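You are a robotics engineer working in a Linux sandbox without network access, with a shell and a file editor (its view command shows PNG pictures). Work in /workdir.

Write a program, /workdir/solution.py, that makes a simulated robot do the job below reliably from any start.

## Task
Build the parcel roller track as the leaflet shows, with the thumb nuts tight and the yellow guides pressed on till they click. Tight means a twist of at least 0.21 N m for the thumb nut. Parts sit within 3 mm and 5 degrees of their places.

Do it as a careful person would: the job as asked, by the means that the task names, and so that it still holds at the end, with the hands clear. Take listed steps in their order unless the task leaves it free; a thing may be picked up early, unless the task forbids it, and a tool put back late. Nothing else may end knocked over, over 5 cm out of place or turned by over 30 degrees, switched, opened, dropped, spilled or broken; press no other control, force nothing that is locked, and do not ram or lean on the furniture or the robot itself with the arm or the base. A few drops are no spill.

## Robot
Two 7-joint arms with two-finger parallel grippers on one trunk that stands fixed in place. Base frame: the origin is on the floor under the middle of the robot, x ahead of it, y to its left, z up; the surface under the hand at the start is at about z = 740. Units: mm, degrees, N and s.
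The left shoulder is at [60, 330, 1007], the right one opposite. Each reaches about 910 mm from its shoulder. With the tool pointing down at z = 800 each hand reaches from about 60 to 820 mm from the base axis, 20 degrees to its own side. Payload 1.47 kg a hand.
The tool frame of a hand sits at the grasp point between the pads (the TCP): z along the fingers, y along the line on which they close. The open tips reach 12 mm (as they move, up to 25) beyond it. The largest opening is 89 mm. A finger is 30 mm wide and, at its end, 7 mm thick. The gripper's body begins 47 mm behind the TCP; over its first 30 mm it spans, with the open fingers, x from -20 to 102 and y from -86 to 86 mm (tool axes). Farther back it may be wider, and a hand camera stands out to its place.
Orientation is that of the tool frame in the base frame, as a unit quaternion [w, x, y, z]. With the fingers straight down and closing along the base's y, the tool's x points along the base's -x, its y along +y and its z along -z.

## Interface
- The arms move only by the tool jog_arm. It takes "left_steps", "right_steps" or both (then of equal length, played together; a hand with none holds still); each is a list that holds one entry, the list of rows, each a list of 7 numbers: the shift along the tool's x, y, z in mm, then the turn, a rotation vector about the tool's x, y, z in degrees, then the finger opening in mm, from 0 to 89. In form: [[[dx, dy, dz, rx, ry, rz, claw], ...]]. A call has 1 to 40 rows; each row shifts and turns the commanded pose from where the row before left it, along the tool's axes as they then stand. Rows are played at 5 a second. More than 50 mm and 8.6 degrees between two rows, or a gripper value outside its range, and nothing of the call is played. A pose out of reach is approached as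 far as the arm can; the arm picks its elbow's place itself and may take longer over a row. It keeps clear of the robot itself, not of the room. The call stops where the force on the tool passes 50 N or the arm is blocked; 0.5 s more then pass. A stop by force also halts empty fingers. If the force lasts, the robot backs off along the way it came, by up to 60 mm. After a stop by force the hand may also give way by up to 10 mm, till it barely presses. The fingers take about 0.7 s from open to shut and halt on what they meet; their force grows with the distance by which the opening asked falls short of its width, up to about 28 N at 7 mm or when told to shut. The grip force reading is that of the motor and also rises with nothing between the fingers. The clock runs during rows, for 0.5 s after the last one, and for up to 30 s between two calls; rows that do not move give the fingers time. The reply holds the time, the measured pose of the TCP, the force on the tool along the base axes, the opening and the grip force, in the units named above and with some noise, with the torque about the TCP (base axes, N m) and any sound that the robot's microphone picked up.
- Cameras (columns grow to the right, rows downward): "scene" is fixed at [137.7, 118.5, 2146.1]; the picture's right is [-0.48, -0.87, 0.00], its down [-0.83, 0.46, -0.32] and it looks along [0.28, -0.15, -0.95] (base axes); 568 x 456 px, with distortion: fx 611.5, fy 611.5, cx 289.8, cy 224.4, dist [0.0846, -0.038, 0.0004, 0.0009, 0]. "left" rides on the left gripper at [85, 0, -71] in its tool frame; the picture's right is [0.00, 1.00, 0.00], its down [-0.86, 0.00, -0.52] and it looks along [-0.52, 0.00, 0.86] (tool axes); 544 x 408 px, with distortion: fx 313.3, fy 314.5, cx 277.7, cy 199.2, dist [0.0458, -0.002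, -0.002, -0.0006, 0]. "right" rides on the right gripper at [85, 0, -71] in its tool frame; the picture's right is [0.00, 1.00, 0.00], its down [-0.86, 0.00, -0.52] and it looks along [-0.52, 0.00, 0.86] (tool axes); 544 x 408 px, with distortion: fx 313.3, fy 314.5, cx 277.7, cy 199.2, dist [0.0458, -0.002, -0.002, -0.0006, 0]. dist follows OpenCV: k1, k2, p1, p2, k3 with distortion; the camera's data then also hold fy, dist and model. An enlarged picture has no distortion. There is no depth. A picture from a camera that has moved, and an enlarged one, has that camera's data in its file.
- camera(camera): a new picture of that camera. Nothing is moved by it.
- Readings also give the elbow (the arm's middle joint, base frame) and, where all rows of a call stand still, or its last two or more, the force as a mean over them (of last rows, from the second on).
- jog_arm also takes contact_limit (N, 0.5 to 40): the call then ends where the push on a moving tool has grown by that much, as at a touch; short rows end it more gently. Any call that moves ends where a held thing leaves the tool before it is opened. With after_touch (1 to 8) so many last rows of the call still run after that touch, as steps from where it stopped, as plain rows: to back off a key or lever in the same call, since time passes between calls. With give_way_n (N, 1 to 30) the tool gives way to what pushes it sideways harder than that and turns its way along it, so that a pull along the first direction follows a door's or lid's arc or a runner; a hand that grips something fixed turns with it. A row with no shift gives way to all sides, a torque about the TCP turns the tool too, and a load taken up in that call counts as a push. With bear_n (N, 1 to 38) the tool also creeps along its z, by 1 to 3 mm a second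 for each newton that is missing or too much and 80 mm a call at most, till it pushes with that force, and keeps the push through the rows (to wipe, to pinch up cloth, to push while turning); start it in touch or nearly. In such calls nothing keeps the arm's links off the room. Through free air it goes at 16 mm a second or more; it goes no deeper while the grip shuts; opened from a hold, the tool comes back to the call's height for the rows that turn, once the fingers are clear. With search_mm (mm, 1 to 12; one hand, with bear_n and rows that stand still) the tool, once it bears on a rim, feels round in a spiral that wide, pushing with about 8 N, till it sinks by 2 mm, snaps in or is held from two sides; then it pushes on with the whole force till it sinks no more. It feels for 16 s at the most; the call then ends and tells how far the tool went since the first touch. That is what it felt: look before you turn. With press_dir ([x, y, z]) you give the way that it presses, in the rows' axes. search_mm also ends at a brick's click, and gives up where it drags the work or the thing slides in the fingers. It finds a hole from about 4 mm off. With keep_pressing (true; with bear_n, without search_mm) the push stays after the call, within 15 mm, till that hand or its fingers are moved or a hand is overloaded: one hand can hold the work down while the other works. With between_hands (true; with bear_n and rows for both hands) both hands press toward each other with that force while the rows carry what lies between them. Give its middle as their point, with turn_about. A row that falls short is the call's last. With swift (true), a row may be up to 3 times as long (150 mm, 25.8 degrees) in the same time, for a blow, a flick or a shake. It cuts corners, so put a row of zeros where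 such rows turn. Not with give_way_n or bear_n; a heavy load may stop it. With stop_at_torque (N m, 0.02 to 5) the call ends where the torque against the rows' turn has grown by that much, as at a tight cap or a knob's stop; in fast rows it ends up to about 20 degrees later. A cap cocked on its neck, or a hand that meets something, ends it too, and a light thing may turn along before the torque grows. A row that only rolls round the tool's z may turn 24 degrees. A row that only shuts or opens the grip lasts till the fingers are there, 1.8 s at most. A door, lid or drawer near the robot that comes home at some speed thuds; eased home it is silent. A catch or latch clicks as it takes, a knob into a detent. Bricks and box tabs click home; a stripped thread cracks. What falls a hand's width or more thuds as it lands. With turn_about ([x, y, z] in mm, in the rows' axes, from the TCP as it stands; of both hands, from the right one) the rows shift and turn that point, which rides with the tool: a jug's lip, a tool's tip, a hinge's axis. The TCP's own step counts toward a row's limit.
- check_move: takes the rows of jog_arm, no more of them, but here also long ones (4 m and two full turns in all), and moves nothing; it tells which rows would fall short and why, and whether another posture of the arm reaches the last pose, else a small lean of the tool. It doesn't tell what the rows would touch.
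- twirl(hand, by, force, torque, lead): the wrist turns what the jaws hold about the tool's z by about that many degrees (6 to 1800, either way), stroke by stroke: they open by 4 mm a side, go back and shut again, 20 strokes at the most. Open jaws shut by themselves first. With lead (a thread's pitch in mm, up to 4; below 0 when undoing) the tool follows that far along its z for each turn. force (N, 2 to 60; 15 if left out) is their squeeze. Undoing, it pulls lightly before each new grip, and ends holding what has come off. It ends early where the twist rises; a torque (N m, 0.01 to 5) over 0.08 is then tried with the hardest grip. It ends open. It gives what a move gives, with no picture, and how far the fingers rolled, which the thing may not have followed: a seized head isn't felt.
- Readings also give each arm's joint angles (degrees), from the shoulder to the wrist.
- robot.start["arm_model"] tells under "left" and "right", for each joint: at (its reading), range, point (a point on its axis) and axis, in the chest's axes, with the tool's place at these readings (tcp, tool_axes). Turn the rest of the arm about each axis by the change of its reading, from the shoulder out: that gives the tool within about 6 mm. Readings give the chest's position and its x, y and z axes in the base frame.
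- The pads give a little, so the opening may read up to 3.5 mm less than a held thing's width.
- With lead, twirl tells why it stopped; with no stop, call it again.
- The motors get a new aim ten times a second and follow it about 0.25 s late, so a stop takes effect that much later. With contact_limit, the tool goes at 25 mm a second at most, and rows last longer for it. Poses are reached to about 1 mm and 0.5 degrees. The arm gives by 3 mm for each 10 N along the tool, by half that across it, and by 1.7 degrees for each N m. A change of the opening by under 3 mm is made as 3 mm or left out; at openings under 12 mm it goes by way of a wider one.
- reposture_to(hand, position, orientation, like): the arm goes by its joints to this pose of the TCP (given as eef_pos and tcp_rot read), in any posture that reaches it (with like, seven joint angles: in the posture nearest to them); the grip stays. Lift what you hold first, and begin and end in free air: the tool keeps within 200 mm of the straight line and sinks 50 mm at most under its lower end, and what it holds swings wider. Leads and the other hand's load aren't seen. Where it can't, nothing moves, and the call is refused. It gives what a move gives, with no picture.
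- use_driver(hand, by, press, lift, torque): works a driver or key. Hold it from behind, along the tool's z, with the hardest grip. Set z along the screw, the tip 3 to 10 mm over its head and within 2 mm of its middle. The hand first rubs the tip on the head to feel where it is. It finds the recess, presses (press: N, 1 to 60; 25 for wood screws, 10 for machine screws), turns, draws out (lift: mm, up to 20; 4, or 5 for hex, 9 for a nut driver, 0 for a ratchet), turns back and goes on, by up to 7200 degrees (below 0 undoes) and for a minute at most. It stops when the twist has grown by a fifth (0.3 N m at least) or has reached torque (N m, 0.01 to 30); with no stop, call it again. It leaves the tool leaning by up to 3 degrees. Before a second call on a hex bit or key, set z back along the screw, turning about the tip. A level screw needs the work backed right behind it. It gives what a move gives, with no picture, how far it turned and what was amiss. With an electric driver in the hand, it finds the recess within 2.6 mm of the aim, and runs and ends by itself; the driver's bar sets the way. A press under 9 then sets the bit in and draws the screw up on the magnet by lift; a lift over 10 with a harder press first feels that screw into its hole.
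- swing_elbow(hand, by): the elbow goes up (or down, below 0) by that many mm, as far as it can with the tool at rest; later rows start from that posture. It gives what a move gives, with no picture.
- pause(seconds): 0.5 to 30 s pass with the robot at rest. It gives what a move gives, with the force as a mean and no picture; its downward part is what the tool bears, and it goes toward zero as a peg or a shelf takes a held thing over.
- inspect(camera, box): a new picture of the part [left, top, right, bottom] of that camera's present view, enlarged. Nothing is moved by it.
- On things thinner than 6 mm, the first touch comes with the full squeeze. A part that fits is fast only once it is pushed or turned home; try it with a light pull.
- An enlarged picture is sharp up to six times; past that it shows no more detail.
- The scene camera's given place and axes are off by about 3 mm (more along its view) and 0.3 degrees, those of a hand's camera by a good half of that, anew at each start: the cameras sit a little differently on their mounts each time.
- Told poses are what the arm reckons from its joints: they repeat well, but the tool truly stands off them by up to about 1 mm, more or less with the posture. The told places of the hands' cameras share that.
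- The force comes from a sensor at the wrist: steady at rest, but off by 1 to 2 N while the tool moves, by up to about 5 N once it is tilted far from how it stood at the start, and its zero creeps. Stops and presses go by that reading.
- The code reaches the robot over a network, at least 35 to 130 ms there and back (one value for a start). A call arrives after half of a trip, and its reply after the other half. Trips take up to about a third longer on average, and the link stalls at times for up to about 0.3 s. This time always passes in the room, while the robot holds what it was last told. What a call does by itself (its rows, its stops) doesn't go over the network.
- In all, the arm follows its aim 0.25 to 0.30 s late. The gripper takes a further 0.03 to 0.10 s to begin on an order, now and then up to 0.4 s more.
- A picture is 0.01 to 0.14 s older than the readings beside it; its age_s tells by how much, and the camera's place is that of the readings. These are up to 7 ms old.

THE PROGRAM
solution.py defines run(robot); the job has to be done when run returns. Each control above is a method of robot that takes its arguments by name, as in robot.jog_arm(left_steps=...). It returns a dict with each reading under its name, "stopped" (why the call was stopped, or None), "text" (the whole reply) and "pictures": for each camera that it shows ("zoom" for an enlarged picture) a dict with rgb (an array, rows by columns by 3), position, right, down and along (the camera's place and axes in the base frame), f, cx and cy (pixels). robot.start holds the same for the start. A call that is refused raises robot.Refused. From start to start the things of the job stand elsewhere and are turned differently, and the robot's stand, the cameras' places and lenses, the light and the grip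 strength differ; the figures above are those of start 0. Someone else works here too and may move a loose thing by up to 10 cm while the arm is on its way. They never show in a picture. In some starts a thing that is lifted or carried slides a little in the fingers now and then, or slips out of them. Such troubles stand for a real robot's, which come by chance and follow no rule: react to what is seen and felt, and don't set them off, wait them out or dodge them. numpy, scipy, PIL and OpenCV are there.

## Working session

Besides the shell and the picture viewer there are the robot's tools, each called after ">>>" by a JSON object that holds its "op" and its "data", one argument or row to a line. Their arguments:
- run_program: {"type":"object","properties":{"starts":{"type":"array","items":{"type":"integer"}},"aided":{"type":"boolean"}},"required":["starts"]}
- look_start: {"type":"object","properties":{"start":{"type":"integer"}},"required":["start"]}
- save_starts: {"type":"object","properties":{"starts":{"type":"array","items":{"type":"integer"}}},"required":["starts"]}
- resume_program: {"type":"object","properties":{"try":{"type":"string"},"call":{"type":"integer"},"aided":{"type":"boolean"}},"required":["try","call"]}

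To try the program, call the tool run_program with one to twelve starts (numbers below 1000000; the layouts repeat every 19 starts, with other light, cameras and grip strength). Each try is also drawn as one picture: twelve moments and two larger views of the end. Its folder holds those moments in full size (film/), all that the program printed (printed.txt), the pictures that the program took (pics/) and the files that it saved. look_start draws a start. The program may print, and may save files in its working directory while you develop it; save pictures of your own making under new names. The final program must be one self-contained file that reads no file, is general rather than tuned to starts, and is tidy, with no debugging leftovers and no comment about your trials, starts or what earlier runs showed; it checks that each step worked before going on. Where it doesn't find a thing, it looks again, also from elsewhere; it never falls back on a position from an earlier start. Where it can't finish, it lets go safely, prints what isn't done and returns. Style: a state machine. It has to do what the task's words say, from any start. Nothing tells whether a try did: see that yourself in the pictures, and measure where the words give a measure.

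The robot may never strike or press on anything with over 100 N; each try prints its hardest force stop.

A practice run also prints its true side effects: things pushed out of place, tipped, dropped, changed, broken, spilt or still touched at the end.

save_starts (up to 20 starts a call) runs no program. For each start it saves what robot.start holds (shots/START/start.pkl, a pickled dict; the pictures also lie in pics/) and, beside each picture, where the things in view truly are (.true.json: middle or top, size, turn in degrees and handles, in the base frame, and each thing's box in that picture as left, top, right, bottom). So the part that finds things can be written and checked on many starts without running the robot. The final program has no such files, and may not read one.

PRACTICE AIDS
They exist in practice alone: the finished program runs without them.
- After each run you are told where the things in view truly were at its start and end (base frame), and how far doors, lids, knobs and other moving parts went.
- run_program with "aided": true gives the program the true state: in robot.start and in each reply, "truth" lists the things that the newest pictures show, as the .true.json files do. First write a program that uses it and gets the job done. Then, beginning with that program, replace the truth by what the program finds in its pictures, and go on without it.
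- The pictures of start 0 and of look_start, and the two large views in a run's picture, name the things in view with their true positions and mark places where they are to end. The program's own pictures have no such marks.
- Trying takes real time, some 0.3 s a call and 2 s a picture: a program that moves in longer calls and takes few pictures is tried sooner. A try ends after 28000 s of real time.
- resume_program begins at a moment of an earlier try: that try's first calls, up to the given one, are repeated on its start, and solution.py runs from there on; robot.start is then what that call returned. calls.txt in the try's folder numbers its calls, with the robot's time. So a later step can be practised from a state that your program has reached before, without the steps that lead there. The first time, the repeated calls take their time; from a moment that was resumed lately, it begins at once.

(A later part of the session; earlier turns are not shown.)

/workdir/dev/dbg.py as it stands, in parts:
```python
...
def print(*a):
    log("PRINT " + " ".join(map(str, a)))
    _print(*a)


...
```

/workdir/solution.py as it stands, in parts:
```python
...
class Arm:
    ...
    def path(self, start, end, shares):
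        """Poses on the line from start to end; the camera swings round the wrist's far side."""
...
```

View /tmp/v/d.png

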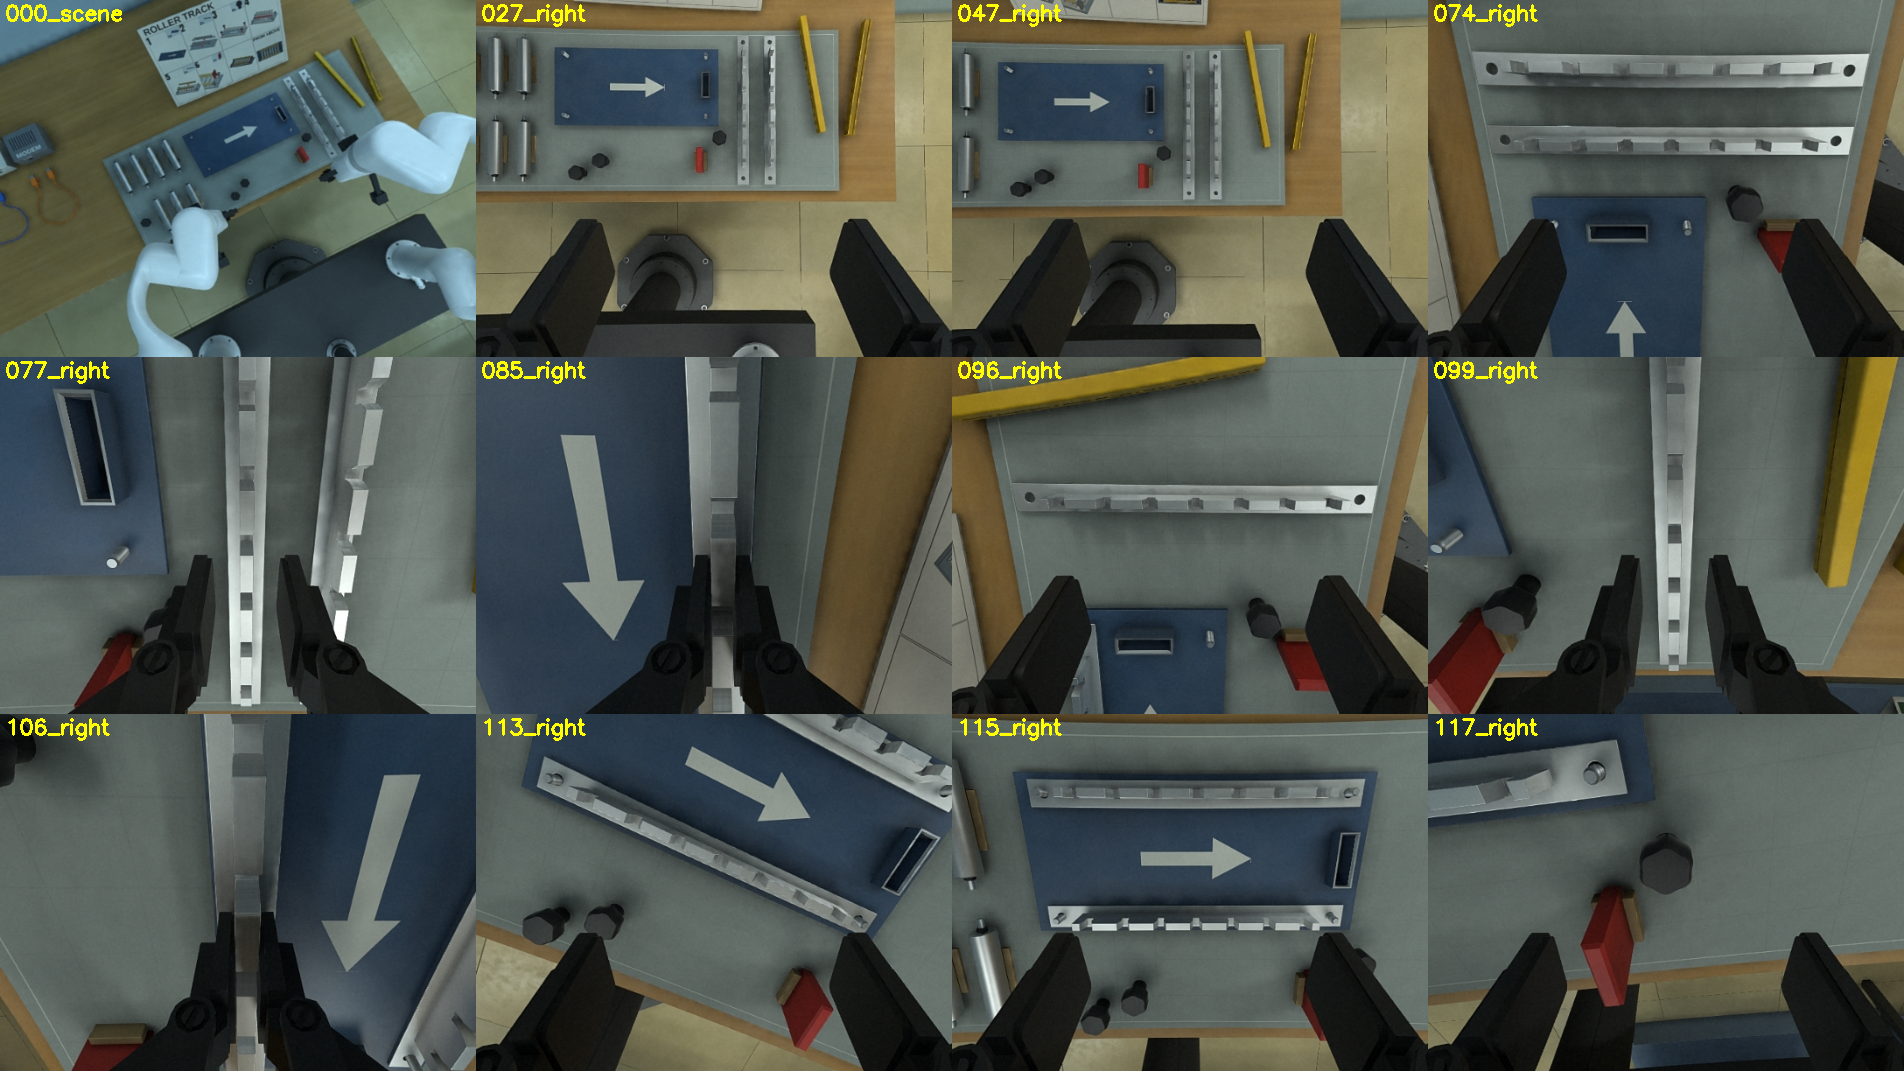

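View /tmp/v/e.png

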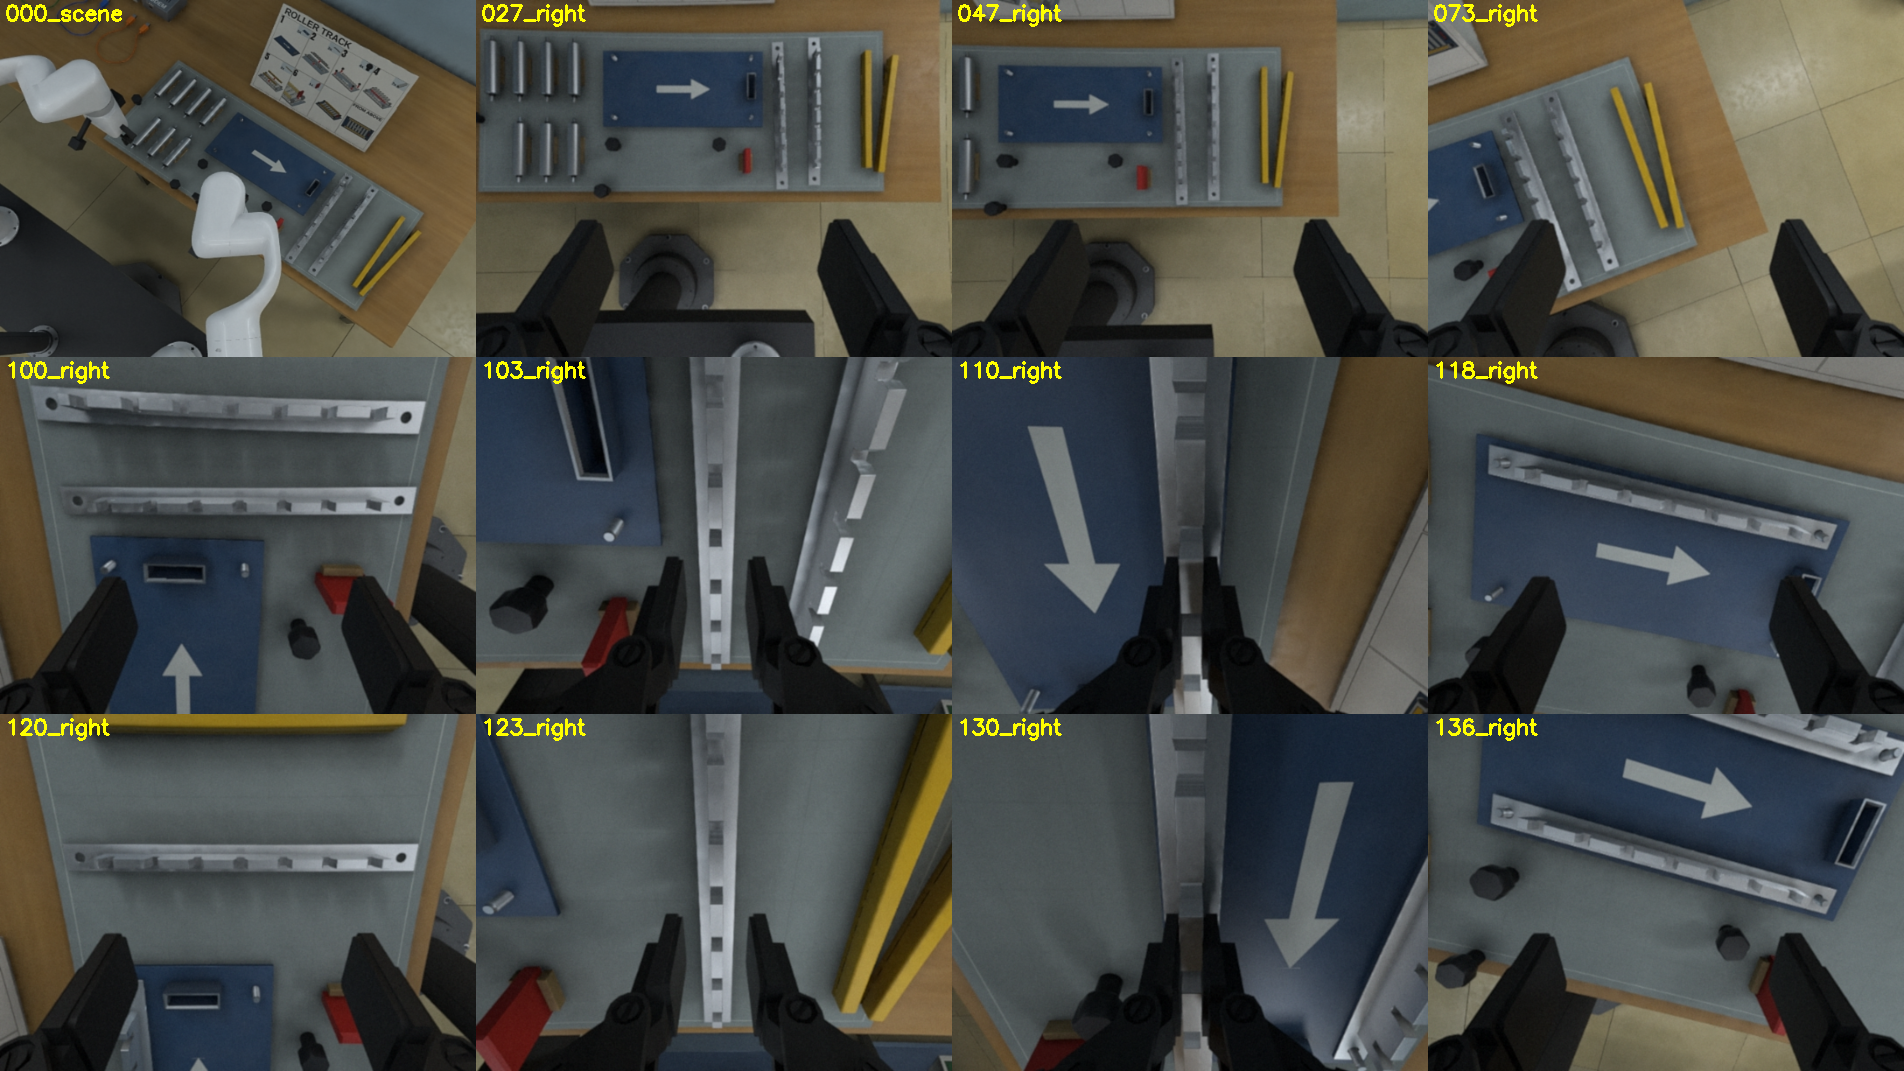

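>>> {"op": "run_program", "data": {
  "starts": [5712,5713,5714,5715,5716,5717,5718,5719,5720,5721,5722,5723]
}}

```text
start 5712: the program ran to its end; ended at 1143 s after 652 calls; force stops 0; side effects: none; picture: runs/049_start5712/film.png
truly, at the start (base frame, mm): notched rail middle [585.0, -255.0, 766.0], turned 0.0 degrees; notched rail middle [585.0, -315.0, 766.0], turned 0.0 degrees; steel roller middle [673.0, 220.0, 761.0], turned -90.0 degrees; steel roller middle [497.0, 220.0, 761.0], turned -90.0 degrees; steel roller middle [673.0, 278.0, 761.0], turned -90.0 degrees; steel roller middle [497.0, 278.0, 761.0], turned -90.0 degrees; steel roller middle [673.0, 336.0, 761.0], turned -90.0 degrees; steel roller middle [497.0, 336.0, 761.0], turned -90.0 degrees; steel roller middle [673.0, 394.0, 761.0], turned -90.0 degrees; end stop middle [470.0, -160.0, 780.0], turned -90.0 degrees; side guide middle [585.0, -375.0, 759.0], turned 0.0 degrees; side guide middle [664.0, -441.0, 759.0], turned -3.0 degrees; thumb nut middle [421.0, 41.0, 767.0], turned -2.0 degrees; thumb nut middle [437.0, -90.0, 767.0], turned 37.0 degrees; thumb nut middle [415.0, -31.0, 767.0], turned 30.0 degrees; thumb nut middle [408.0, -180.0, 767.0], turned 154.0 degrees
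truly, at the end (base frame, mm): notched rail middle [700.0, -19.0, 773.0], turned 90.0 degrees; notched rail middle [568.0, -19.0, 773.0], turned 90.0 degrees; steel roller middle [636.0, -134.0, 778.0], turned -90.0 degrees; steel roller middle [635.0, -95.0, 778.0], turned -90.0 degrees; steel roller middle [634.0, -58.0, 778.0], turned -90.0 degrees; steel roller middle [634.0, -20.0, 778.0], turned -90.0 degrees; steel roller middle [633.0, 18.0, 778.0], turned -90.0 degrees; steel roller middle [634.0, 56.0, 778.0], turned -90.0 degrees; steel roller middle [634.0, 95.0, 778.0], turned -90.0 degrees; end stop middle [635.0, -171.0, 787.0], turned -90.0 degrees; side guide middle [568.0, -19.0, 796.0], turned 90.0 degrees; side guide middle [700.0, -19.0, 796.0], turned -90.0 degrees; thumb nut middle [700.0, 133.0, 778.0], turned -22.0 degrees; thumb nut middle [701.0, -171.0, 778.0], turned 8.0 degrees; thumb nut middle [568.0, 132.0, 778.0], turned 7.0 degrees; thumb nut middle [569.0, -172.0, 778.0], turned 128.0 degrees
The roller track is built.

start 5713: the program ran to its end; ended at 1255 s after 733 calls; force stops 0; side effects: none; picture: runs/049_start5713/film.png
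truly, at the start (base frame, mm): notched rail middle [635.0, -255.0, 766.0], turned 0.0 degrees; notched rail middle [635.0, -315.0, 766.0], turned 0.0 degrees; steel roller middle [723.0, 220.0, 761.0], turned -90.0 degrees; steel roller middle [547.0, 220.0, 761.0], turned -90.0 degrees; steel roller middle [723.0, 278.0, 761.0], turned -90.0 degrees; steel roller middle [547.0, 278.0, 761.0], turned -90.0 degrees; steel roller middle [723.0, 336.0, 761.0], turned -90.0 degrees; steel roller middle [547.0, 336.0, 761.0], turned -90.0 degrees; steel roller middle [723.0, 394.0, 761.0], turned -90.0 degrees; end stop middle [520.0, -160.0, 780.0], turned -90.0 degrees; side guide middle [635.0, -375.0, 759.0], turned 0.0 degrees; side guide middle [617.0, -458.0, 759.0], turned 165.0 degrees; thumb nut middle [465.0, 7.0, 767.0], turned 117.0 degrees; thumb nut middle [542.0, 62.0, 767.0], turned 62.0 degrees; thumb nut middle [471.0, -48.0, 767.0], turned 49.0 degrees; thumb nut middle [473.0, 139.0, 767.0], turned 99.0 degrees
truly, at the end (base frame, mm): notched rail middle [751.0, -19.0, 773.0], turned 90.0 degrees; notched rail middle [619.0, -19.0, 773.0], turned 90.0 degrees; steel roller middle [684.0, -133.0, 778.0], turned -90.0 degrees; steel roller middle [685.0, -95.0, 778.0], turned -90.0 degrees; steel roller middle [684.0, -57.0, 778.0], turned -90.0 degrees; steel roller middle [684.0, -19.0, 778.0], turned -90.0 degrees; steel roller middle [684.0, 19.0, 778.0], turned -90.0 degrees; steel roller middle [684.0, 57.0, 778.0], turned -90.0 degrees; steel roller middle [685.0, 95.0, 778.0], turned -90.0 degrees; end stop middle [685.0, -171.0, 787.0], turned -90.0 degrees; side guide middle [751.0, -19.0, 796.0], turned -90.0 degrees; side guide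 middle [619.0, -19.0, 796.0], turned -90.0 degrees; thumb nut middle [619.0, -172.0, 778.0], turned 99.0 degrees; thumb nut middle [750.0, 133.0, 778.0], turned 65.0 degrees; thumb nut middle [751.0, -171.0, 778.0], turned 40.0 degrees; thumb nut middle [618.0, 132.0, 778.0], turned 65.0 degrees
Trouble in GRIP: the fingers shut to 0.0 mm on the thumb nut
The roller track is built.

start 5714: the program ran to its end; ended at 1164 s after 655 calls; force stops 0; side effects: none; picture: runs/049_start5714/film.png
truly, at the start (base frame, mm): notched rail middle [585.0, -305.0, 766.0], turned 0.0 degrees; notched rail middle [585.0, -365.0, 766.0], turned 0.0 degrees; steel roller middle [673.0, 170.0, 761.0], turned -90.0 degrees; steel roller middle [497.0, 170.0, 761.0], turned -90.0 degrees; steel roller middle [673.0, 228.0, 761.0], turned -90.0 degrees; steel roller middle [497.0, 228.0, 761.0], turned -90.0 degrees; steel roller middle [673.0, 286.0, 761.0], turned -90.0 degrees; steel roller middle [497.0, 286.0, 761.0], turned -90.0 degrees; steel roller middle [673.0, 344.0, 761.0], turned -90.0 degrees; end stop middle [470.0, -210.0, 780.0], turned -90.0 degrees; side guide middle [585.0, -425.0, 759.0], turned 0.0 degrees; side guide middle [499.0, -527.0, 759.0], turned 150.0 degrees; thumb nut middle [419.0, -81.0, 767.0], turned 133.0 degrees; thumb nut middle [506.0, -87.0, 767.0], turned -96.0 degrees; thumb nut middle [408.0, -14.0, 767.0], turned -45.0 degrees; thumb nut middle [518.0, -34.0, 767.0], turned 16.0 degrees
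truly, at the end (base frame, mm): notched rail middle [700.0, -71.0, 773.0], turned 90.0 degrees; notched rail middle [569.0, -70.0, 773.0], turned 90.0 degrees; steel roller middle [635.0, -185.0, 778.0], turned -90.0 degrees; steel roller middle [635.0, -146.0, 778.0], turned -90.0 degrees; steel roller middle [635.0, -108.0, 778.0], turned -90.0 degrees; steel roller middle [635.0, -70.0, 778.0], turned -90.0 degrees; steel roller middle [634.0, -32.0, 778.0], turned -90.0 degrees; steel roller middle [634.0, 5.0, 778.0], turned -90.0 degrees; steel roller middle [635.0, 44.0, 778.0], turned -90.0 degrees; end stop middle [635.0, -222.0, 787.0], turned -90.0 degrees; side guide middle [700.0, -71.0, 796.0], turned -90.0 degrees; side guide middle [569.0, -70.0, 796.0], turned -90.0 degrees; thumb nut middle [568.0, -222.0, 778.0], turned 96.0 degrees; thumb nut middle [700.0, -222.0, 778.0], turned -128.0 degrees; thumb nut middle [568.0, 82.0, 778.0], turned -54.0 degrees; thumb nut middle [700.0, 82.0, 778.0], turned 7.0 degrees
The roller track is built.

start 5715: the program ran to its end; ended at 1209 s after 655 calls; force stops 0; side effects: none; picture: runs/049_start5715/film.png
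truly, at the start (base frame, mm): notched rail middle [635.0, -405.0, 766.0], turned 0.0 degrees; notched rail middle [635.0, -465.0, 766.0], turned 0.0 degrees; steel roller middle [723.0, 70.0, 761.0], turned -90.0 degrees; steel roller middle [547.0, 70.0, 761.0], turned -90.0 degrees; steel roller middle [723.0, 128.0, 761.0], turned -90.0 degrees; steel roller middle [547.0, 128.0, 761.0], turned -90.0 degrees; steel roller middle [723.0, 186.0, 761.0], turned -90.0 degrees; steel roller middle [547.0, 186.0, 761.0], turned -90.0 degrees; steel roller middle [723.0, 244.0, 761.0], turned -90.0 degrees; end stop middle [520.0, -310.0, 780.0], turned -90.0 degrees; side guide middle [635.0, -525.0, 759.0], turned 0.0 degrees; side guide middle [657.0, -635.0, 758.0], turned -143.0 degrees; thumb nut middle [468.0, -180.0, 767.0], turned -173.0 degrees; thumb nut middle [559.0, -36.0, 767.0], turned 115.0 degrees; thumb nut middle [553.0, -182.0, 767.0], turned -9.0 degrees; thumb nut middle [486.0, 13.0, 767.0], turned -135.0 degrees
truly, at the end (base frame, mm): notched rail middle [751.0, -169.0, 773.0], turned 90.0 degrees; notched rail middle [618.0, -171.0, 773.0], turned 91.0 degrees; steel roller middle [684.0, -284.0, 778.0], turned -89.0 degrees; steel roller middle [685.0, -247.0, 778.0], turned -89.0 degrees; steel roller middle [685.0, -209.0, 778.0], turned -89.0 degrees; steel roller middle [684.0, -171.0, 778.0], turned -89.0 degrees; steel roller middle [684.0, -133.0, 778.0], turned -89.0 degrees; steel roller middle [684.0, -95.0, 778.0], turned -89.0 degrees; steel roller middle [684.0, -56.0, 778.0], turned -90.0 degrees; end stop middle [685.0, -322.0, 787.0], turned -89.0 degrees; side guide middle [751.0, -169.0, 796.0], turned -90.0 degrees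; side guide middle [618.0, -171.0, 796.0], turned -89.0 degrees; thumb nut middle [619.0, -323.0, 778.0], turned 159.0 degrees; thumb nut middle [750.0, -18.0, 778.0], turned 68.0 degrees; thumb nut middle [751.0, -322.0, 778.0], turned -51.0 degrees; thumb nut middle [618.0, -19.0, 778.0], turned -170.0 degrees
The roller track is built.

start 5716: the program ran to its end; ended at 1281 s after 707 calls; force stops 0; side effects: none; picture: runs/049_start5716/film.png
truly, at the start (base frame, mm): notched rail middle [583.0, -566.0, 766.0], turned 179.0 degrees; notched rail middle [638.0, -416.0, 766.0], turned -176.0 degrees; steel roller middle [673.0, 120.0, 761.0], turned -90.0 degrees; steel roller middle [497.0, 120.0, 761.0], turned -90.0 degrees; steel roller middle [673.0, 178.0, 761.0], turned -90.0 degrees; steel roller middle [497.0, 178.0, 761.0], turned -90.0 degrees; steel roller middle [673.0, 236.0, 761.0], turned -90.0 degrees; steel roller middle [497.0, 236.0, 761.0], turned -90.0 degrees; steel roller middle [673.0, 294.0, 761.0], turned -90.0 degrees; end stop middle [470.0, -260.0, 780.0], turned -90.0 degrees; side guide middle [585.0, -475.0, 759.0], turned 0.0 degrees; side guide middle [585.0, -527.0, 759.0], turned 0.0 degrees; thumb nut middle [411.0, 60.0, 767.0], turned -132.0 degrees; thumb nut middle [480.0, -328.0, 767.0], turned -159.0 degrees; thumb nut middle [407.0, -156.0, 767.0], turned -136.0 degrees; thumb nut middle [414.0, -58.0, 767.0], turned -61.0 degrees
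truly, at the end (base frame, mm): notched rail middle [568.0, -120.0, 773.0], turned -90.0 degrees; notched rail middle [700.0, -119.0, 773.0], turned -90.0 degrees; steel roller middle [634.0, -234.0, 778.0], turned -89.0 degrees; steel roller middle [634.0, -196.0, 778.0], turned -89.0 degrees; steel roller middle [635.0, -158.0, 778.0], turned -89.0 degrees; steel roller middle [633.0, -120.0, 778.0], turned -89.0 degrees; steel roller middle [633.0, -82.0, 778.0], turned -89.0 degrees; steel roller middle [634.0, -44.0, 778.0], turned -89.0 degrees; steel roller middle [634.0, -5.0, 778.0], turned -90.0 degrees; end stop middle [635.0, -272.0, 787.0], turned -90.0 degrees; side guide middle [700.0, -119.0, 796.0], turned -90.0 degrees; side guide middle [568.0, -120.0, 796.0], turned 90.0 degrees; thumb nut middle [700.0, 32.0, 778.0], turned -142.0 degrees; thumb nut middle [701.0, -272.0, 778.0], turned -172.0 degrees; thumb nut middle [569.0, -272.0, 778.0], turned -171.0 degrees; thumb nut middle [568.0, 32.0, 778.0], turned -83.0 degrees
Trouble in PLACE: the left arm stopped: stopped in row 10 (left hand): the held thing left the tool; the commanded pose is now the measured one
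The roller track is built.

start 5717: the program ran to its end; ended at 1422 s after 785 calls; force stops 0; side effects: none; picture: runs/049_start5717/film.png
truly, at the start (base frame, mm): notched rail middle [635.0, -355.0, 766.0], turned 0.0 degrees; notched rail middle [635.0, -415.0, 766.0], turned 0.0 degrees; steel roller middle [723.0, 120.0, 761.0], turned -90.0 degrees; steel roller middle [547.0, 120.0, 761.0], turned -90.0 degrees; steel roller middle [723.0, 178.0, 761.0], turned -90.0 degrees; steel roller middle [547.0, 178.0, 761.0], turned -90.0 degrees; steel roller middle [723.0, 236.0, 761.0], turned -90.0 degrees; steel roller middle [547.0, 236.0, 761.0], turned -90.0 degrees; steel roller middle [723.0, 294.0, 761.0], turned -90.0 degrees; end stop middle [520.0, -260.0, 780.0], turned -90.0 degrees; side guide middle [635.0, -475.0, 759.0], turned 0.0 degrees; side guide middle [617.0, -557.0, 759.0], turned 3.0 degrees; thumb nut middle [544.0, -178.0, 767.0], turned 177.0 degrees; thumb nut middle [535.0, -91.0, 767.0], turned 39.0 degrees; thumb nut middle [470.0, -199.0, 767.0], turned 71.0 degrees; thumb nut middle [461.0, -86.0, 767.0], turned 16.0 degrees
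truly, at the end (base frame, mm): notched rail middle [751.0, -121.0, 773.0], turned 90.0 degrees; notched rail middle [618.0, -119.0, 773.0], turned 90.0 degrees; steel roller middle [685.0, -234.0, 778.0], turned -90.0 degrees; steel roller middle [683.0, -196.0, 778.0], turned -90.0 degrees; steel roller middle [685.0, -158.0, 778.0], turned -90.0 degrees; steel roller middle [683.0, -120.0, 778.0], turned -90.0 degrees; steel roller middle [684.0, -82.0, 778.0], turned -90.0 degrees; steel roller middle [684.0, -44.0, 778.0], turned -90.0 degrees; steel roller middle [685.0, -6.0, 778.0], turned -90.0 degrees; end stop middle [684.0, -272.0, 787.0], turned -90.0 degrees; side guide middle [751.0, -121.0, 796.0], turned -90.0 degrees; side guide middle [618.0, -119.0, 796.0], turned 90.0 degrees; thumb nut middle [750.0, -272.0, 778.0], turned 160.0 degrees; thumb nut middle [750.0, 32.0, 778.0], turned 40.0 degrees; thumb nut middle [618.0, -272.0, 778.0], turned 40.0 degrees; thumb nut middle [618.0, 32.0, 778.0], turned 7.0 degrees
Trouble in PLACE: the right arm stopped: stopped in row 9 (right hand): the held thing left the tool; the commanded pose is now the measured one
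Trouble in PLACE: the left arm stopped: stopped in row 5 (left hand): the held thing left the tool; the commanded pose is now the measured one
Trouble in PLACE: the left arm stopped: stopped in row 6 (left hand): the held thing left the tool; the commanded pose is now the measured one
The roller track is built.

start 5718: the program ran to its end; ended at 1245 s after 661 calls; force stops 0; side effects: none; picture: runs/049_start5718/film.png
truly, at the start (base frame, mm): notched rail middle [635.0, -305.0, 766.0], turned 0.0 degrees; notched rail middle [635.0, -365.0, 766.0], turned 0.0 degrees; steel roller middle [723.0, 170.0, 761.0], turned -90.0 degrees; steel roller middle [547.0, 170.0, 761.0], turned -90.0 degrees; steel roller middle [723.0, 228.0, 761.0], turned -90.0 degrees; steel roller middle [547.0, 228.0, 761.0], turned -90.0 degrees; steel roller middle [723.0, 286.0, 761.0], turned -90.0 degrees; steel roller middle [547.0, 286.0, 761.0], turned -90.0 degrees; steel roller middle [723.0, 344.0, 761.0], turned -90.0 degrees; end stop middle [520.0, -210.0, 780.0], turned -90.0 degrees; side guide middle [635.0, -425.0, 759.0], turned 0.0 degrees; side guide middle [648.0, -509.0, 759.0], turned 170.0 degrees; thumb nut middle [552.0, -74.0, 767.0], turned -133.0 degrees; thumb nut middle [478.0, -252.0, 767.0], turned -94.0 degrees; thumb nut middle [446.0, -203.0, 758.0], turned 70.0 degrees; thumb nut middle [500.0, 22.0, 767.0], turned -86.0 degrees
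truly, at the end (base frame, mm): notched rail middle [751.0, -69.0, 773.0], turned 90.0 degrees; notched rail middle [618.0, -70.0, 773.0], turned 90.0 degrees; steel roller middle [685.0, -184.0, 778.0], turned -89.0 degrees; steel roller middle [685.0, -146.0, 778.0], turned -89.0 degrees; steel roller middle [684.0, -108.0, 778.0], turned -89.0 degrees; steel roller middle [685.0, -70.0, 778.0], turned -89.0 degrees; steel roller middle [685.0, -31.0, 778.0], turned -89.0 degrees; steel roller middle [684.0, 7.0, 778.0], turned -89.0 degrees; steel roller middle [685.0, 44.0, 778.0], turned -90.0 degrees; end stop middle [685.0, -221.0, 787.0], turned -90.0 degrees; side guide middle [751.0, -69.0, 796.0], turned -90.0 degrees; side guide middle [618.0, -70.0, 796.0], turned -90.0 degrees; thumb nut middle [750.0, 82.0, 778.0], turned -141.0 degrees; thumb nut middle [751.0, -222.0, 778.0], turned -109.0 degrees; thumb nut middle [619.0, -222.0, 778.0], turned 38.0 degrees; thumb nut middle [618.0, 82.0, 778.0], turned -108.0 degrees
The roller track is built.

start 5719: the program ran to its end; ended at 1215 s after 700 calls; force stops 0; side effects: none; picture: runs/049_start5719/film.png
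truly, at the start (base frame, mm): notched rail middle [585.0, -355.0, 766.0], turned 0.0 degrees; notched rail middle [585.0, -415.0, 766.0], turned 0.0 degrees; steel roller middle [673.0, 120.0, 761.0], turned -90.0 degrees; steel roller middle [497.0, 120.0, 761.0], turned -90.0 degrees; steel roller middle [673.0, 178.0, 761.0], turned -90.0 degrees; steel roller middle [497.0, 178.0, 761.0], turned -90.0 degrees; steel roller middle [673.0, 236.0, 761.0], turned -90.0 degrees; steel roller middle [497.0, 236.0, 761.0], turned -90.0 degrees; steel roller middle [673.0, 294.0, 761.0], turned -90.0 degrees; end stop middle [470.0, -260.0, 780.0], turned -90.0 degrees; side guide middle [585.0, -475.0, 759.0], turned 0.0 degrees; side guide middle [532.0, -561.0, 759.0], turned -154.0 degrees; thumb nut middle [513.0, -78.0, 767.0], turned 110.0 degrees; thumb nut middle [407.0, -180.0, 767.0], turned 92.0 degrees; thumb nut middle [411.0, 3.0, 767.0], turned -49.0 degrees; thumb nut middle [494.0, -211.0, 767.0], turned -84.0 degrees
truly, at the end (base frame, mm): notched rail middle [700.0, -120.0, 773.0], turned 90.0 degrees; notched rail middle [568.0, -120.0, 773.0], turned 90.0 degrees; steel roller middle [635.0, -234.0, 778.0], turned -90.0 degrees; steel roller middle [634.0, -195.0, 778.0], turned -90.0 degrees; steel roller middle [634.0, -158.0, 778.0], turned -90.0 degrees; steel roller middle [634.0, -119.0, 778.0], turned -90.0 degrees; steel roller middle [634.0, -81.0, 778.0], turned -90.0 degrees; steel roller middle [633.0, -43.0, 778.0], turned -90.0 degrees; steel roller middle [634.0, -5.0, 778.0], turned -90.0 degrees; end stop middle [634.0, -272.0, 787.0], turned -90.0 degrees; side guide middle [568.0, -120.0, 796.0], turned 90.0 degrees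; side guide middle [700.0, -120.0, 796.0], turned 90.0 degrees; thumb nut middle [700.0, 32.0, 778.0], turned 94.0 degrees; thumb nut middle [568.0, -272.0, 778.0], turned 70.0 degrees; thumb nut middle [568.0, 32.0, 778.0], turned -53.0 degrees; thumb nut middle [700.0, -272.0, 778.0], turned -110.0 degrees
The roller track is built.

start 5720: the program ran to its end; ended at 1268 s after 735 calls; force stops 0; side effects: none; picture: runs/049_start5720/film.png
truly, at the start (base frame, mm): notched rail middle [685.0, -205.0, 766.0], turned 0.0 degrees; notched rail middle [685.0, -265.0, 766.0], turned 0.0 degrees; steel roller middle [773.0, 270.0, 761.0], turned -90.0 degrees; steel roller middle [597.0, 270.0, 761.0], turned -90.0 degrees; steel roller middle [773.0, 328.0, 761.0], turned -90.0 degrees; steel roller middle [597.0, 328.0, 761.0], turned -90.0 degrees; steel roller middle [773.0, 386.0, 761.0], turned -90.0 degrees; steel roller middle [597.0, 386.0, 761.0], turned -90.0 degrees; steel roller middle [773.0, 444.0, 761.0], turned -90.0 degrees; end stop middle [570.0, -110.0, 780.0], turned -90.0 degrees; side guide middle [685.0, -325.0, 759.0], turned 0.0 degrees; side guide middle [782.0, -353.0, 759.0], turned 180.0 degrees; thumb nut middle [586.0, 34.0, 767.0], turned 4.0 degrees; thumb nut middle [496.0, -87.0, 758.0], turned -170.0 degrees; thumb nut middle [528.0, 48.0, 767.0], turned 173.0 degrees; thumb nut middle [510.0, -17.0, 767.0], turned -161.0 degrees
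truly, at the end (base frame, mm): notched rail middle [800.0, 32.0, 773.0], turned -90.0 degrees; notched rail middle [669.0, 31.0, 773.0], turned 90.0 degrees; steel roller middle [734.0, -83.0, 778.0], turned -90.0 degrees; steel roller middle [734.0, -44.0, 778.0], turned -90.0 degrees; steel roller middle [735.0, -7.0, 778.0], turned -90.0 degrees; steel roller middle [735.0, 31.0, 778.0], turned -90.0 degrees; steel roller middle [734.0, 69.0, 778.0], turned -90.0 degrees; steel roller middle [735.0, 107.0, 778.0], turned -90.0 degrees; steel roller middle [734.0, 145.0, 778.0], turned -90.0 degrees; end stop middle [735.0, -121.0, 787.0], turned -90.0 degrees; side guide middle [669.0, 31.0, 796.0], turned -90.0 degrees; side guide middle [800.0, 32.0, 796.0], turned -90.0 degrees; thumb nut middle [800.0, 183.0, 778.0], turned -19.0 degrees; thumb nut middle [669.0, -122.0, 778.0], turned 158.0 degrees; thumb nut middle [668.0, 182.0, 778.0], turned 157.0 degrees; thumb nut middle [801.0, -121.0, 778.0], turned -169.0 degrees
Trouble in GRIP: the fingers shut to 0.0 mm on the thumb nut
The roller track is built.

start 5721: the program ran to its end; ended at 1248 s after 721 calls; force stops 0; side effects: none; picture: runs/049_start5721/film.png
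truly, at the start (base frame, mm): notched rail middle [635.0, -305.0, 766.0], turned 0.0 degrees; notched rail middle [635.0, -365.0, 766.0], turned 0.0 degrees; steel roller middle [723.0, 170.0, 761.0], turned -90.0 degrees; steel roller middle [547.0, 170.0, 761.0], turned -90.0 degrees; steel roller middle [723.0, 228.0, 761.0], turned -90.0 degrees; steel roller middle [547.0, 228.0, 761.0], turned -90.0 degrees; steel roller middle [723.0, 286.0, 761.0], turned -90.0 degrees; steel roller middle [547.0, 286.0, 761.0], turned -90.0 degrees; steel roller middle [723.0, 344.0, 761.0], turned -90.0 degrees; end stop middle [520.0, -210.0, 780.0], turned -90.0 degrees; side guide middle [570.0, -414.0, 759.0], turned -178.0 degrees; side guide middle [613.0, -518.0, 759.0], turned 28.0 degrees; thumb nut middle [559.0, 65.0, 767.0], turned -136.0 degrees; thumb nut middle [464.0, -117.0, 767.0], turned -64.0 degrees; thumb nut middle [489.0, -60.0, 767.0], turned -152.0 degrees; thumb nut middle [544.0, -117.0, 767.0], turned -117.0 degrees
truly, at the end (base frame, mm): notched rail middle [751.0, -69.0, 773.0], turned 90.0 degrees; notched rail middle [619.0, -70.0, 773.0], turned 90.0 degrees; steel roller middle [685.0, -183.0, 778.0], turned -90.0 degrees; steel roller middle [685.0, -146.0, 778.0], turned -90.0 degrees; steel roller middle [685.0, -107.0, 778.0], turned -90.0 degrees; steel roller middle [685.0, -70.0, 778.0], turned -90.0 degrees; steel roller middle [685.0, -32.0, 778.0], turned -90.0 degrees; steel roller middle [685.0, 6.0, 778.0], turned -90.0 degrees; steel roller middle [685.0, 45.0, 778.0], turned -90.0 degrees; end stop middle [685.0, -221.0, 787.0], turned -90.0 degrees; side guide middle [751.0, -69.0, 796.0], turned 90.0 degrees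; side guide middle [619.0, -70.0, 796.0], turned 90.0 degrees; thumb nut middle [751.0, 83.0, 778.0], turned -168.0 degrees; thumb nut middle [619.0, -221.0, 778.0], turned -82.0 degrees; thumb nut middle [619.0, 83.0, 778.0], turned -169.0 degrees; thumb nut middle [751.0, -221.0, 778.0], turned -152.0 degrees
Trouble in PLACE: the left arm stopped: stopped in row 5 (left hand): the held thing left the tool; the commanded pose is now the measured one
The roller track is built.

start 5722: the program ran to its end; ended at 1161 s after 656 calls; force stops 0; side effects: none; picture: runs/049_start5722/film.png
truly, at the start (base frame, mm): notched rail middle [585.0, -205.0, 766.0], turned 0.0 degrees; notched rail middle [585.0, -265.0, 766.0], turned 0.0 degrees; steel roller middle [673.0, 270.0, 761.0], turned -90.0 degrees; steel roller middle [497.0, 270.0, 761.0], turned -90.0 degrees; steel roller middle [673.0, 328.0, 761.0], turned -90.0 degrees; steel roller middle [497.0, 328.0, 761.0], turned -90.0 degrees; steel roller middle [673.0, 386.0, 761.0], turned -90.0 degrees; steel roller middle [497.0, 386.0, 761.0], turned -90.0 degrees; steel roller middle [673.0, 444.0, 761.0], turned -90.0 degrees; end stop middle [470.0, -110.0, 780.0], turned -90.0 degrees; side guide middle [585.0, -325.0, 759.0], turned 0.0 degrees; side guide middle [518.0, -408.0, 759.0], turned -6.0 degrees; thumb nut middle [467.0, 207.0, 767.0], turned 167.0 degrees; thumb nut middle [517.0, 205.0, 767.0], turned -172.0 degrees; thumb nut middle [408.0, 26.0, 767.0], turned -130.0 degrees; thumb nut middle [437.0, 150.0, 767.0], turned 64.0 degrees
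truly, at the end (base frame, mm): notched rail middle [700.0, 31.0, 773.0], turned -90.0 degrees; notched rail middle [568.0, 30.0, 773.0], turned 90.0 degrees; steel roller middle [634.0, -83.0, 778.0], turned -90.0 degrees; steel roller middle [634.0, -46.0, 778.0], turned -90.0 degrees; steel roller middle [634.0, -7.0, 778.0], turned -90.0 degrees; steel roller middle [634.0, 30.0, 778.0], turned -90.0 degrees; steel roller middle [634.0, 68.0, 778.0], turned -90.0 degrees; steel roller middle [633.0, 107.0, 778.0], turned -90.0 degrees; steel roller middle [633.0, 145.0, 778.0], turned -90.0 degrees; end stop middle [635.0, -121.0, 787.0], turned -90.0 degrees; side guide middle [700.0, 31.0, 796.0], turned -90.0 degrees; side guide middle [568.0, 30.0, 796.0], turned 90.0 degrees; thumb nut middle [568.0, 182.0, 778.0], turned 159.0 degrees; thumb nut middle [700.0, 183.0, 778.0], turned 158.0 degrees; thumb nut middle [569.0, -122.0, 778.0], turned -171.0 degrees; thumb nut middle [701.0, -121.0, 778.0], turned 38.0 degrees
The roller track is built.

start 5723: the program ran to its end; ended at 1274 s after 683 calls; force stops 0; side effects: none; picture: runs/049_start5723/film.png
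truly, at the start (base frame, mm): notched rail middle [585.0, -305.0, 766.0], turned 0.0 degrees; notched rail middle [659.0, -372.0, 766.0], turned 2.0 degrees; steel roller middle [673.0, 170.0, 761.0], turned -90.0 degrees; steel roller middle [497.0, 170.0, 761.0], turned -90.0 degrees; steel roller middle [673.0, 228.0, 761.0], turned -90.0 degrees; steel roller middle [497.0, 228.0, 761.0], turned -90.0 degrees; steel roller middle [673.0, 286.0, 761.0], turned -90.0 degrees; steel roller middle [497.0, 286.0, 761.0], turned -90.0 degrees; steel roller middle [673.0, 344.0, 761.0], turned -90.0 degrees; end stop middle [470.0, -210.0, 780.0], turned -90.0 degrees; side guide middle [585.0, -425.0, 759.0], turned 0.0 degrees; side guide middle [566.0, -543.0, 747.0], turned 3.0 degrees; thumb nut middle [513.0, 119.0, 767.0], turned 65.0 degrees; thumb nut middle [407.0, 1.0, 767.0], turned 70.0 degrees; thumb nut middle [426.0, -71.0, 767.0], turned -87.0 degrees; thumb nut middle [503.0, -63.0, 767.0], turned -88.0 degrees
truly, at the end (base frame, mm): notched rail middle [569.0, -70.0, 773.0], turned 90.0 degrees; notched rail middle [700.0, -70.0, 773.0], turned 90.0 degrees; steel roller middle [634.0, -184.0, 778.0], turned -90.0 degrees; steel roller middle [635.0, -146.0, 778.0], turned -90.0 degrees; steel roller middle [635.0, -108.0, 778.0], turned -90.0 degrees; steel roller middle [634.0, -70.0, 778.0], turned -90.0 degrees; steel roller middle [635.0, -32.0, 778.0], turned -90.0 degrees; steel roller middle [634.0, 6.0, 778.0], turned -90.0 degrees; steel roller middle [635.0, 44.0, 778.0], turned -90.0 degrees; end stop middle [635.0, -222.0, 787.0], turned -90.0 degrees; side guide middle [700.0, -70.0, 796.0], turned -90.0 degrees; side guide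 middle [569.0, -70.0, 796.0], turned 90.0 degrees; thumb nut middle [700.0, 82.0, 778.0], turned 37.0 degrees; thumb nut middle [568.0, 82.0, 778.0], turned 68.0 degrees; thumb nut middle [568.0, -222.0, 778.0], turned -113.0 degrees; thumb nut middle [700.0, -222.0, 778.0], turned -110.0 degrees
The roller track is built.
```

```bash
cd /workdir; md5sum solution.py runs/049_start5723/solution.py; grep -h Trouble runs/04[89]_*/printed.txt | sed 's/stopped in row.*: the held/the held/; s/the \(left\|right\) arm//' | sort | uniq -c; python3 - <<'E'
import cv2, numpy as np, glob, os
ims=[]
for s in range(5712,5724):
    f=sorted(glob.glob(f'runs/049_start{s}/film/*.png'))[-1]
    im=cv2.resize(cv2.imread(f),(476,382)); cv2.putText(im,str(s),(5,20),0,0.7,(0,255,255),2); ims.append(im)
cv2.imwrite('/tmp/v/ends.png',np.vstack([np.hstack(ims[i:i+4]) for i in range(0,12,4)]))
for s in (5713,5720):
    fs=sorted(glob.glob(f'runs/049_start{s}/pics/*.png'),key=lambda f:int(os.path.basename(f).split('_')[0]))
    print(s,[os.path.basename(f)[:-4] for f in fs if 'zoom' not in f])
E
```

```text
65ea49023ab6e14c5529bc5d167e2b94  solution.py
65ea49023ab6e14c5529bc5d167e2b94  runs/049_start5723/solution.py
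      1 Trouble in GRIP: the fingers met something on their way to the side guide
      1 Trouble in GRIP: the fingers shut to 0.0 mm on the rail
      1 Trouble in GRIP: the fingers shut to 0.0 mm on the side guide
      2 Trouble in GRIP: the fingers shut to 0.0 mm on the thumb nut
     11 Trouble in PLACE:  stopped: the held thing left the tool; the commanded pose is now the measured one
5713 ['000_scene', '000_left', '000_right', '006_left', '009_left', '011_left', '018_right', '020_right', '022_right', '027_right', '042_right', '047_right', '060_left', '073_right', '085_left', '100_right', '103_right', '110_right', '117_right', '119_right', '122_right', '129_right', '135_right', '137_right', '139_right', '141_right', '149_right', '154_right', '236_right', '238_right', '245_right', '250_right', '331_left', '333_left', '344_left', '348_right', '360_left', '374_left', '376_left', '383_left', '389_left', '391_left', '398_left', '403_left', '476_left', '478_left', '484_left', '490_left', '568_left', '570_left', '572_left', '578_left', '583_left', '585_left', '588_left', '594_left', '599_left', '601_left', '603_left', '609_left', '614_left', '616_left', '618_left', '625_left', '630_left', '632_left', '634_left', '640_left', '645_left', '647_left', '649_left', '656_left', '661_left', '663_left', '665_left', '671_left', '676_left', '678_left', '683_right', '686_right', '692_right', '704_right', '716_right', '718_right', '725_right', '738_right', '749_right', '751_right', '753_right', '759_right', '774_right', '788_right']
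5720 ['000_scene', '000_left', '000_right', '007_left', '009_left', '011_left', '018_right', '020_right', '022_right', '027_right', '042_right', '047_right', '060_left', '074_left', '077_left', '085_left', '091_left', '098_right', '101_right', '108_right', '114_right', '116_right', '118_right', '121_right', '132_right', '137_right', '150_left', '163_right', '175_left', '189_right', '191_right', '198_right', '203_right', '279_right', '281_right', '288_right', '293_right', '376_left', '378_left', '384_left', '390_left', '395_left', '400_left', '473_left', '475_left', '482_left', '487_left', '564_left', '566_left', '568_left', '574_left', '580_left', '582_left', '584_left', '590_left', '595_left', '597_left', '599_left', '605_left', '612_left', '614_left', '616_left', '622_left', '627_left', '629_left', '631_left', '637_left', '643_left', '645_left', '647_left', '653_left', '658_left', '660_left', '662_left', '668_left', '674_left', '680_left', '682_left', '687_right', '689_right', '695_right', '705_right', '719_right', '721_right', '727_right', '738_right', '750_right', '753_right', '755_right', '761_right', '775_right', '790_right']
```

View /tmp/v/ends.png

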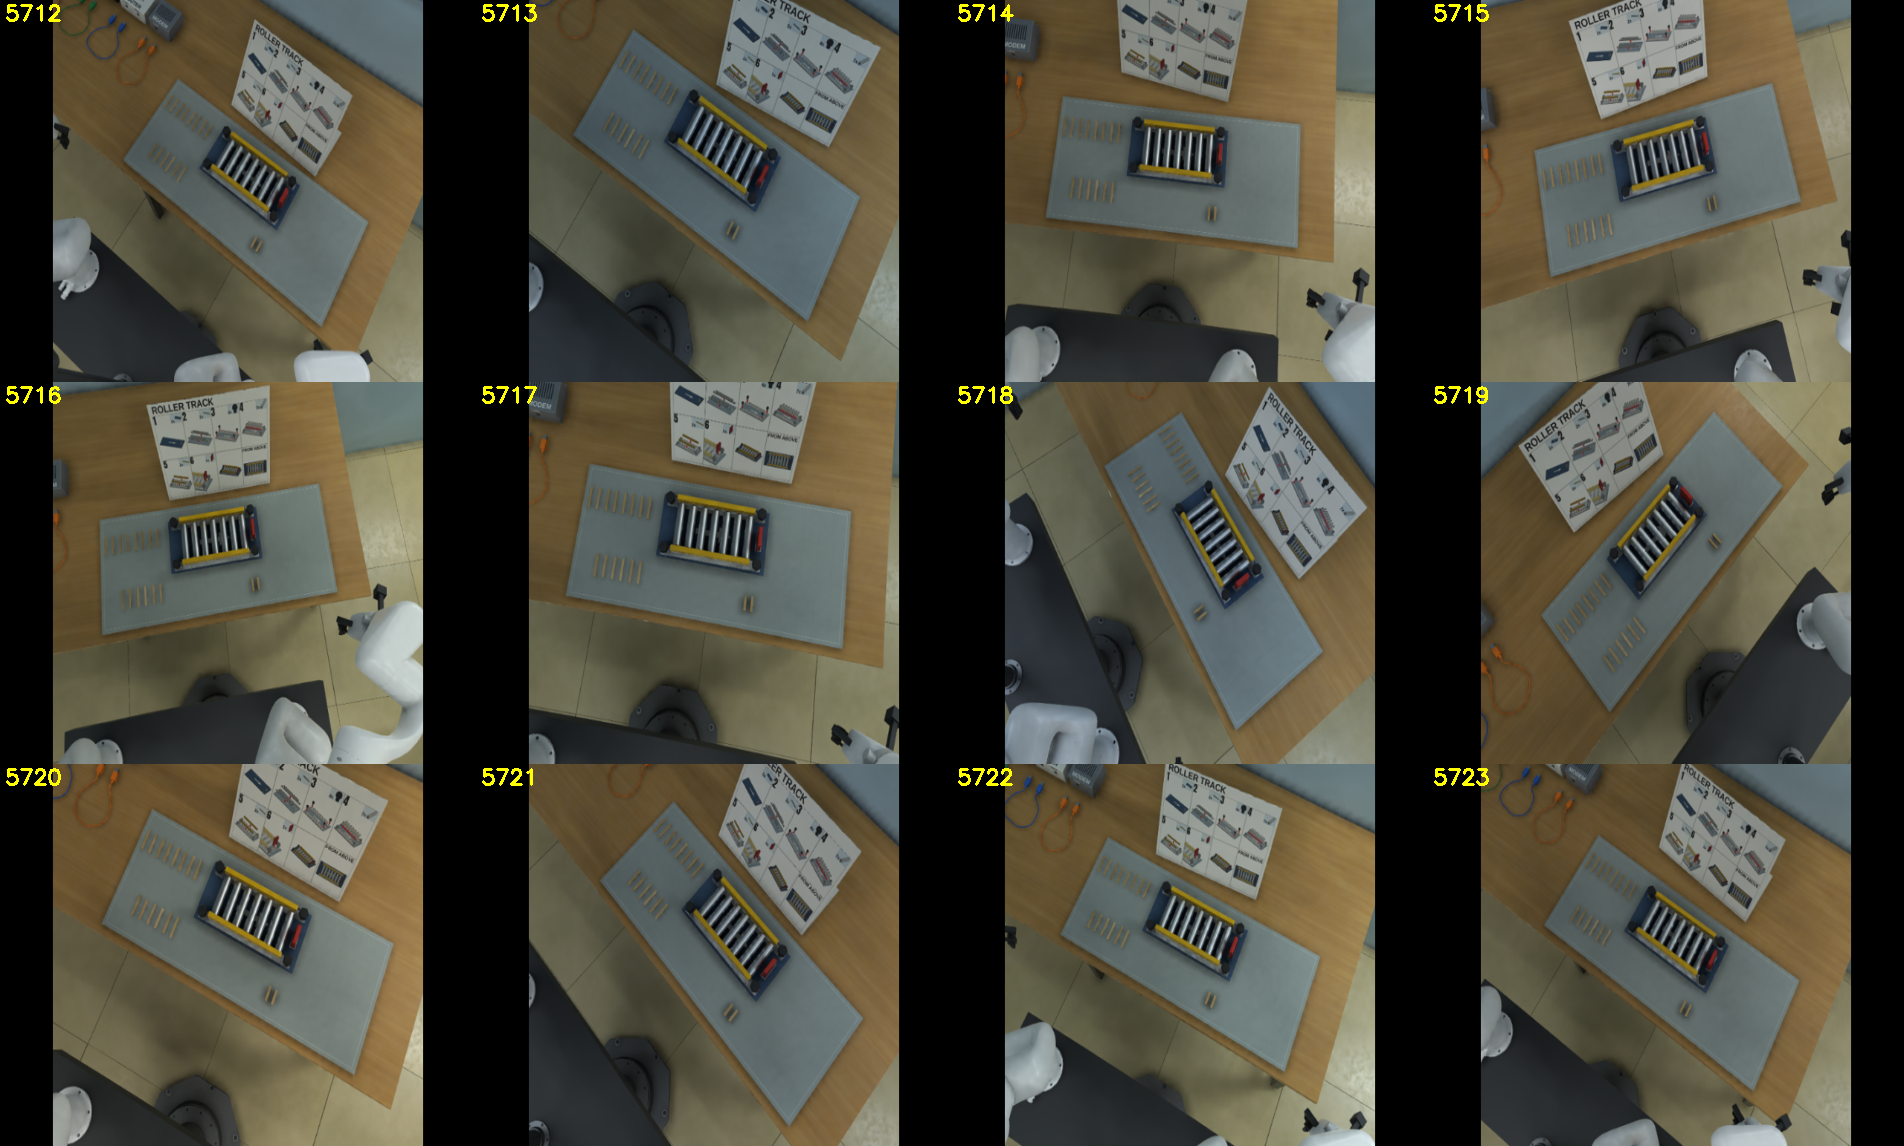

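```bash
cd /workdir; python3 - <<'E'
import cv2, numpy as np
ims=[]
for s,names in ((5713,['331_left','333_left','374_left','376_left']),(5720,['118_right','121_right','189_right','191_right'])):
    for n in names:
        im=cv2.resize(cv2.imread(f'runs/049_start{s}/pics/{n}.png'),(476,357))
        cv2.putText(im,f'{s} {n}',(5,20),0,0.7,(0,255,255),2); ims.append(im)
cv2.imwrite('/tmp/v/n.png',np.vstack([np.hstack(ims[i:i+4]) for i in range(0,8,4)]))
E
```

```text
(no output)
```

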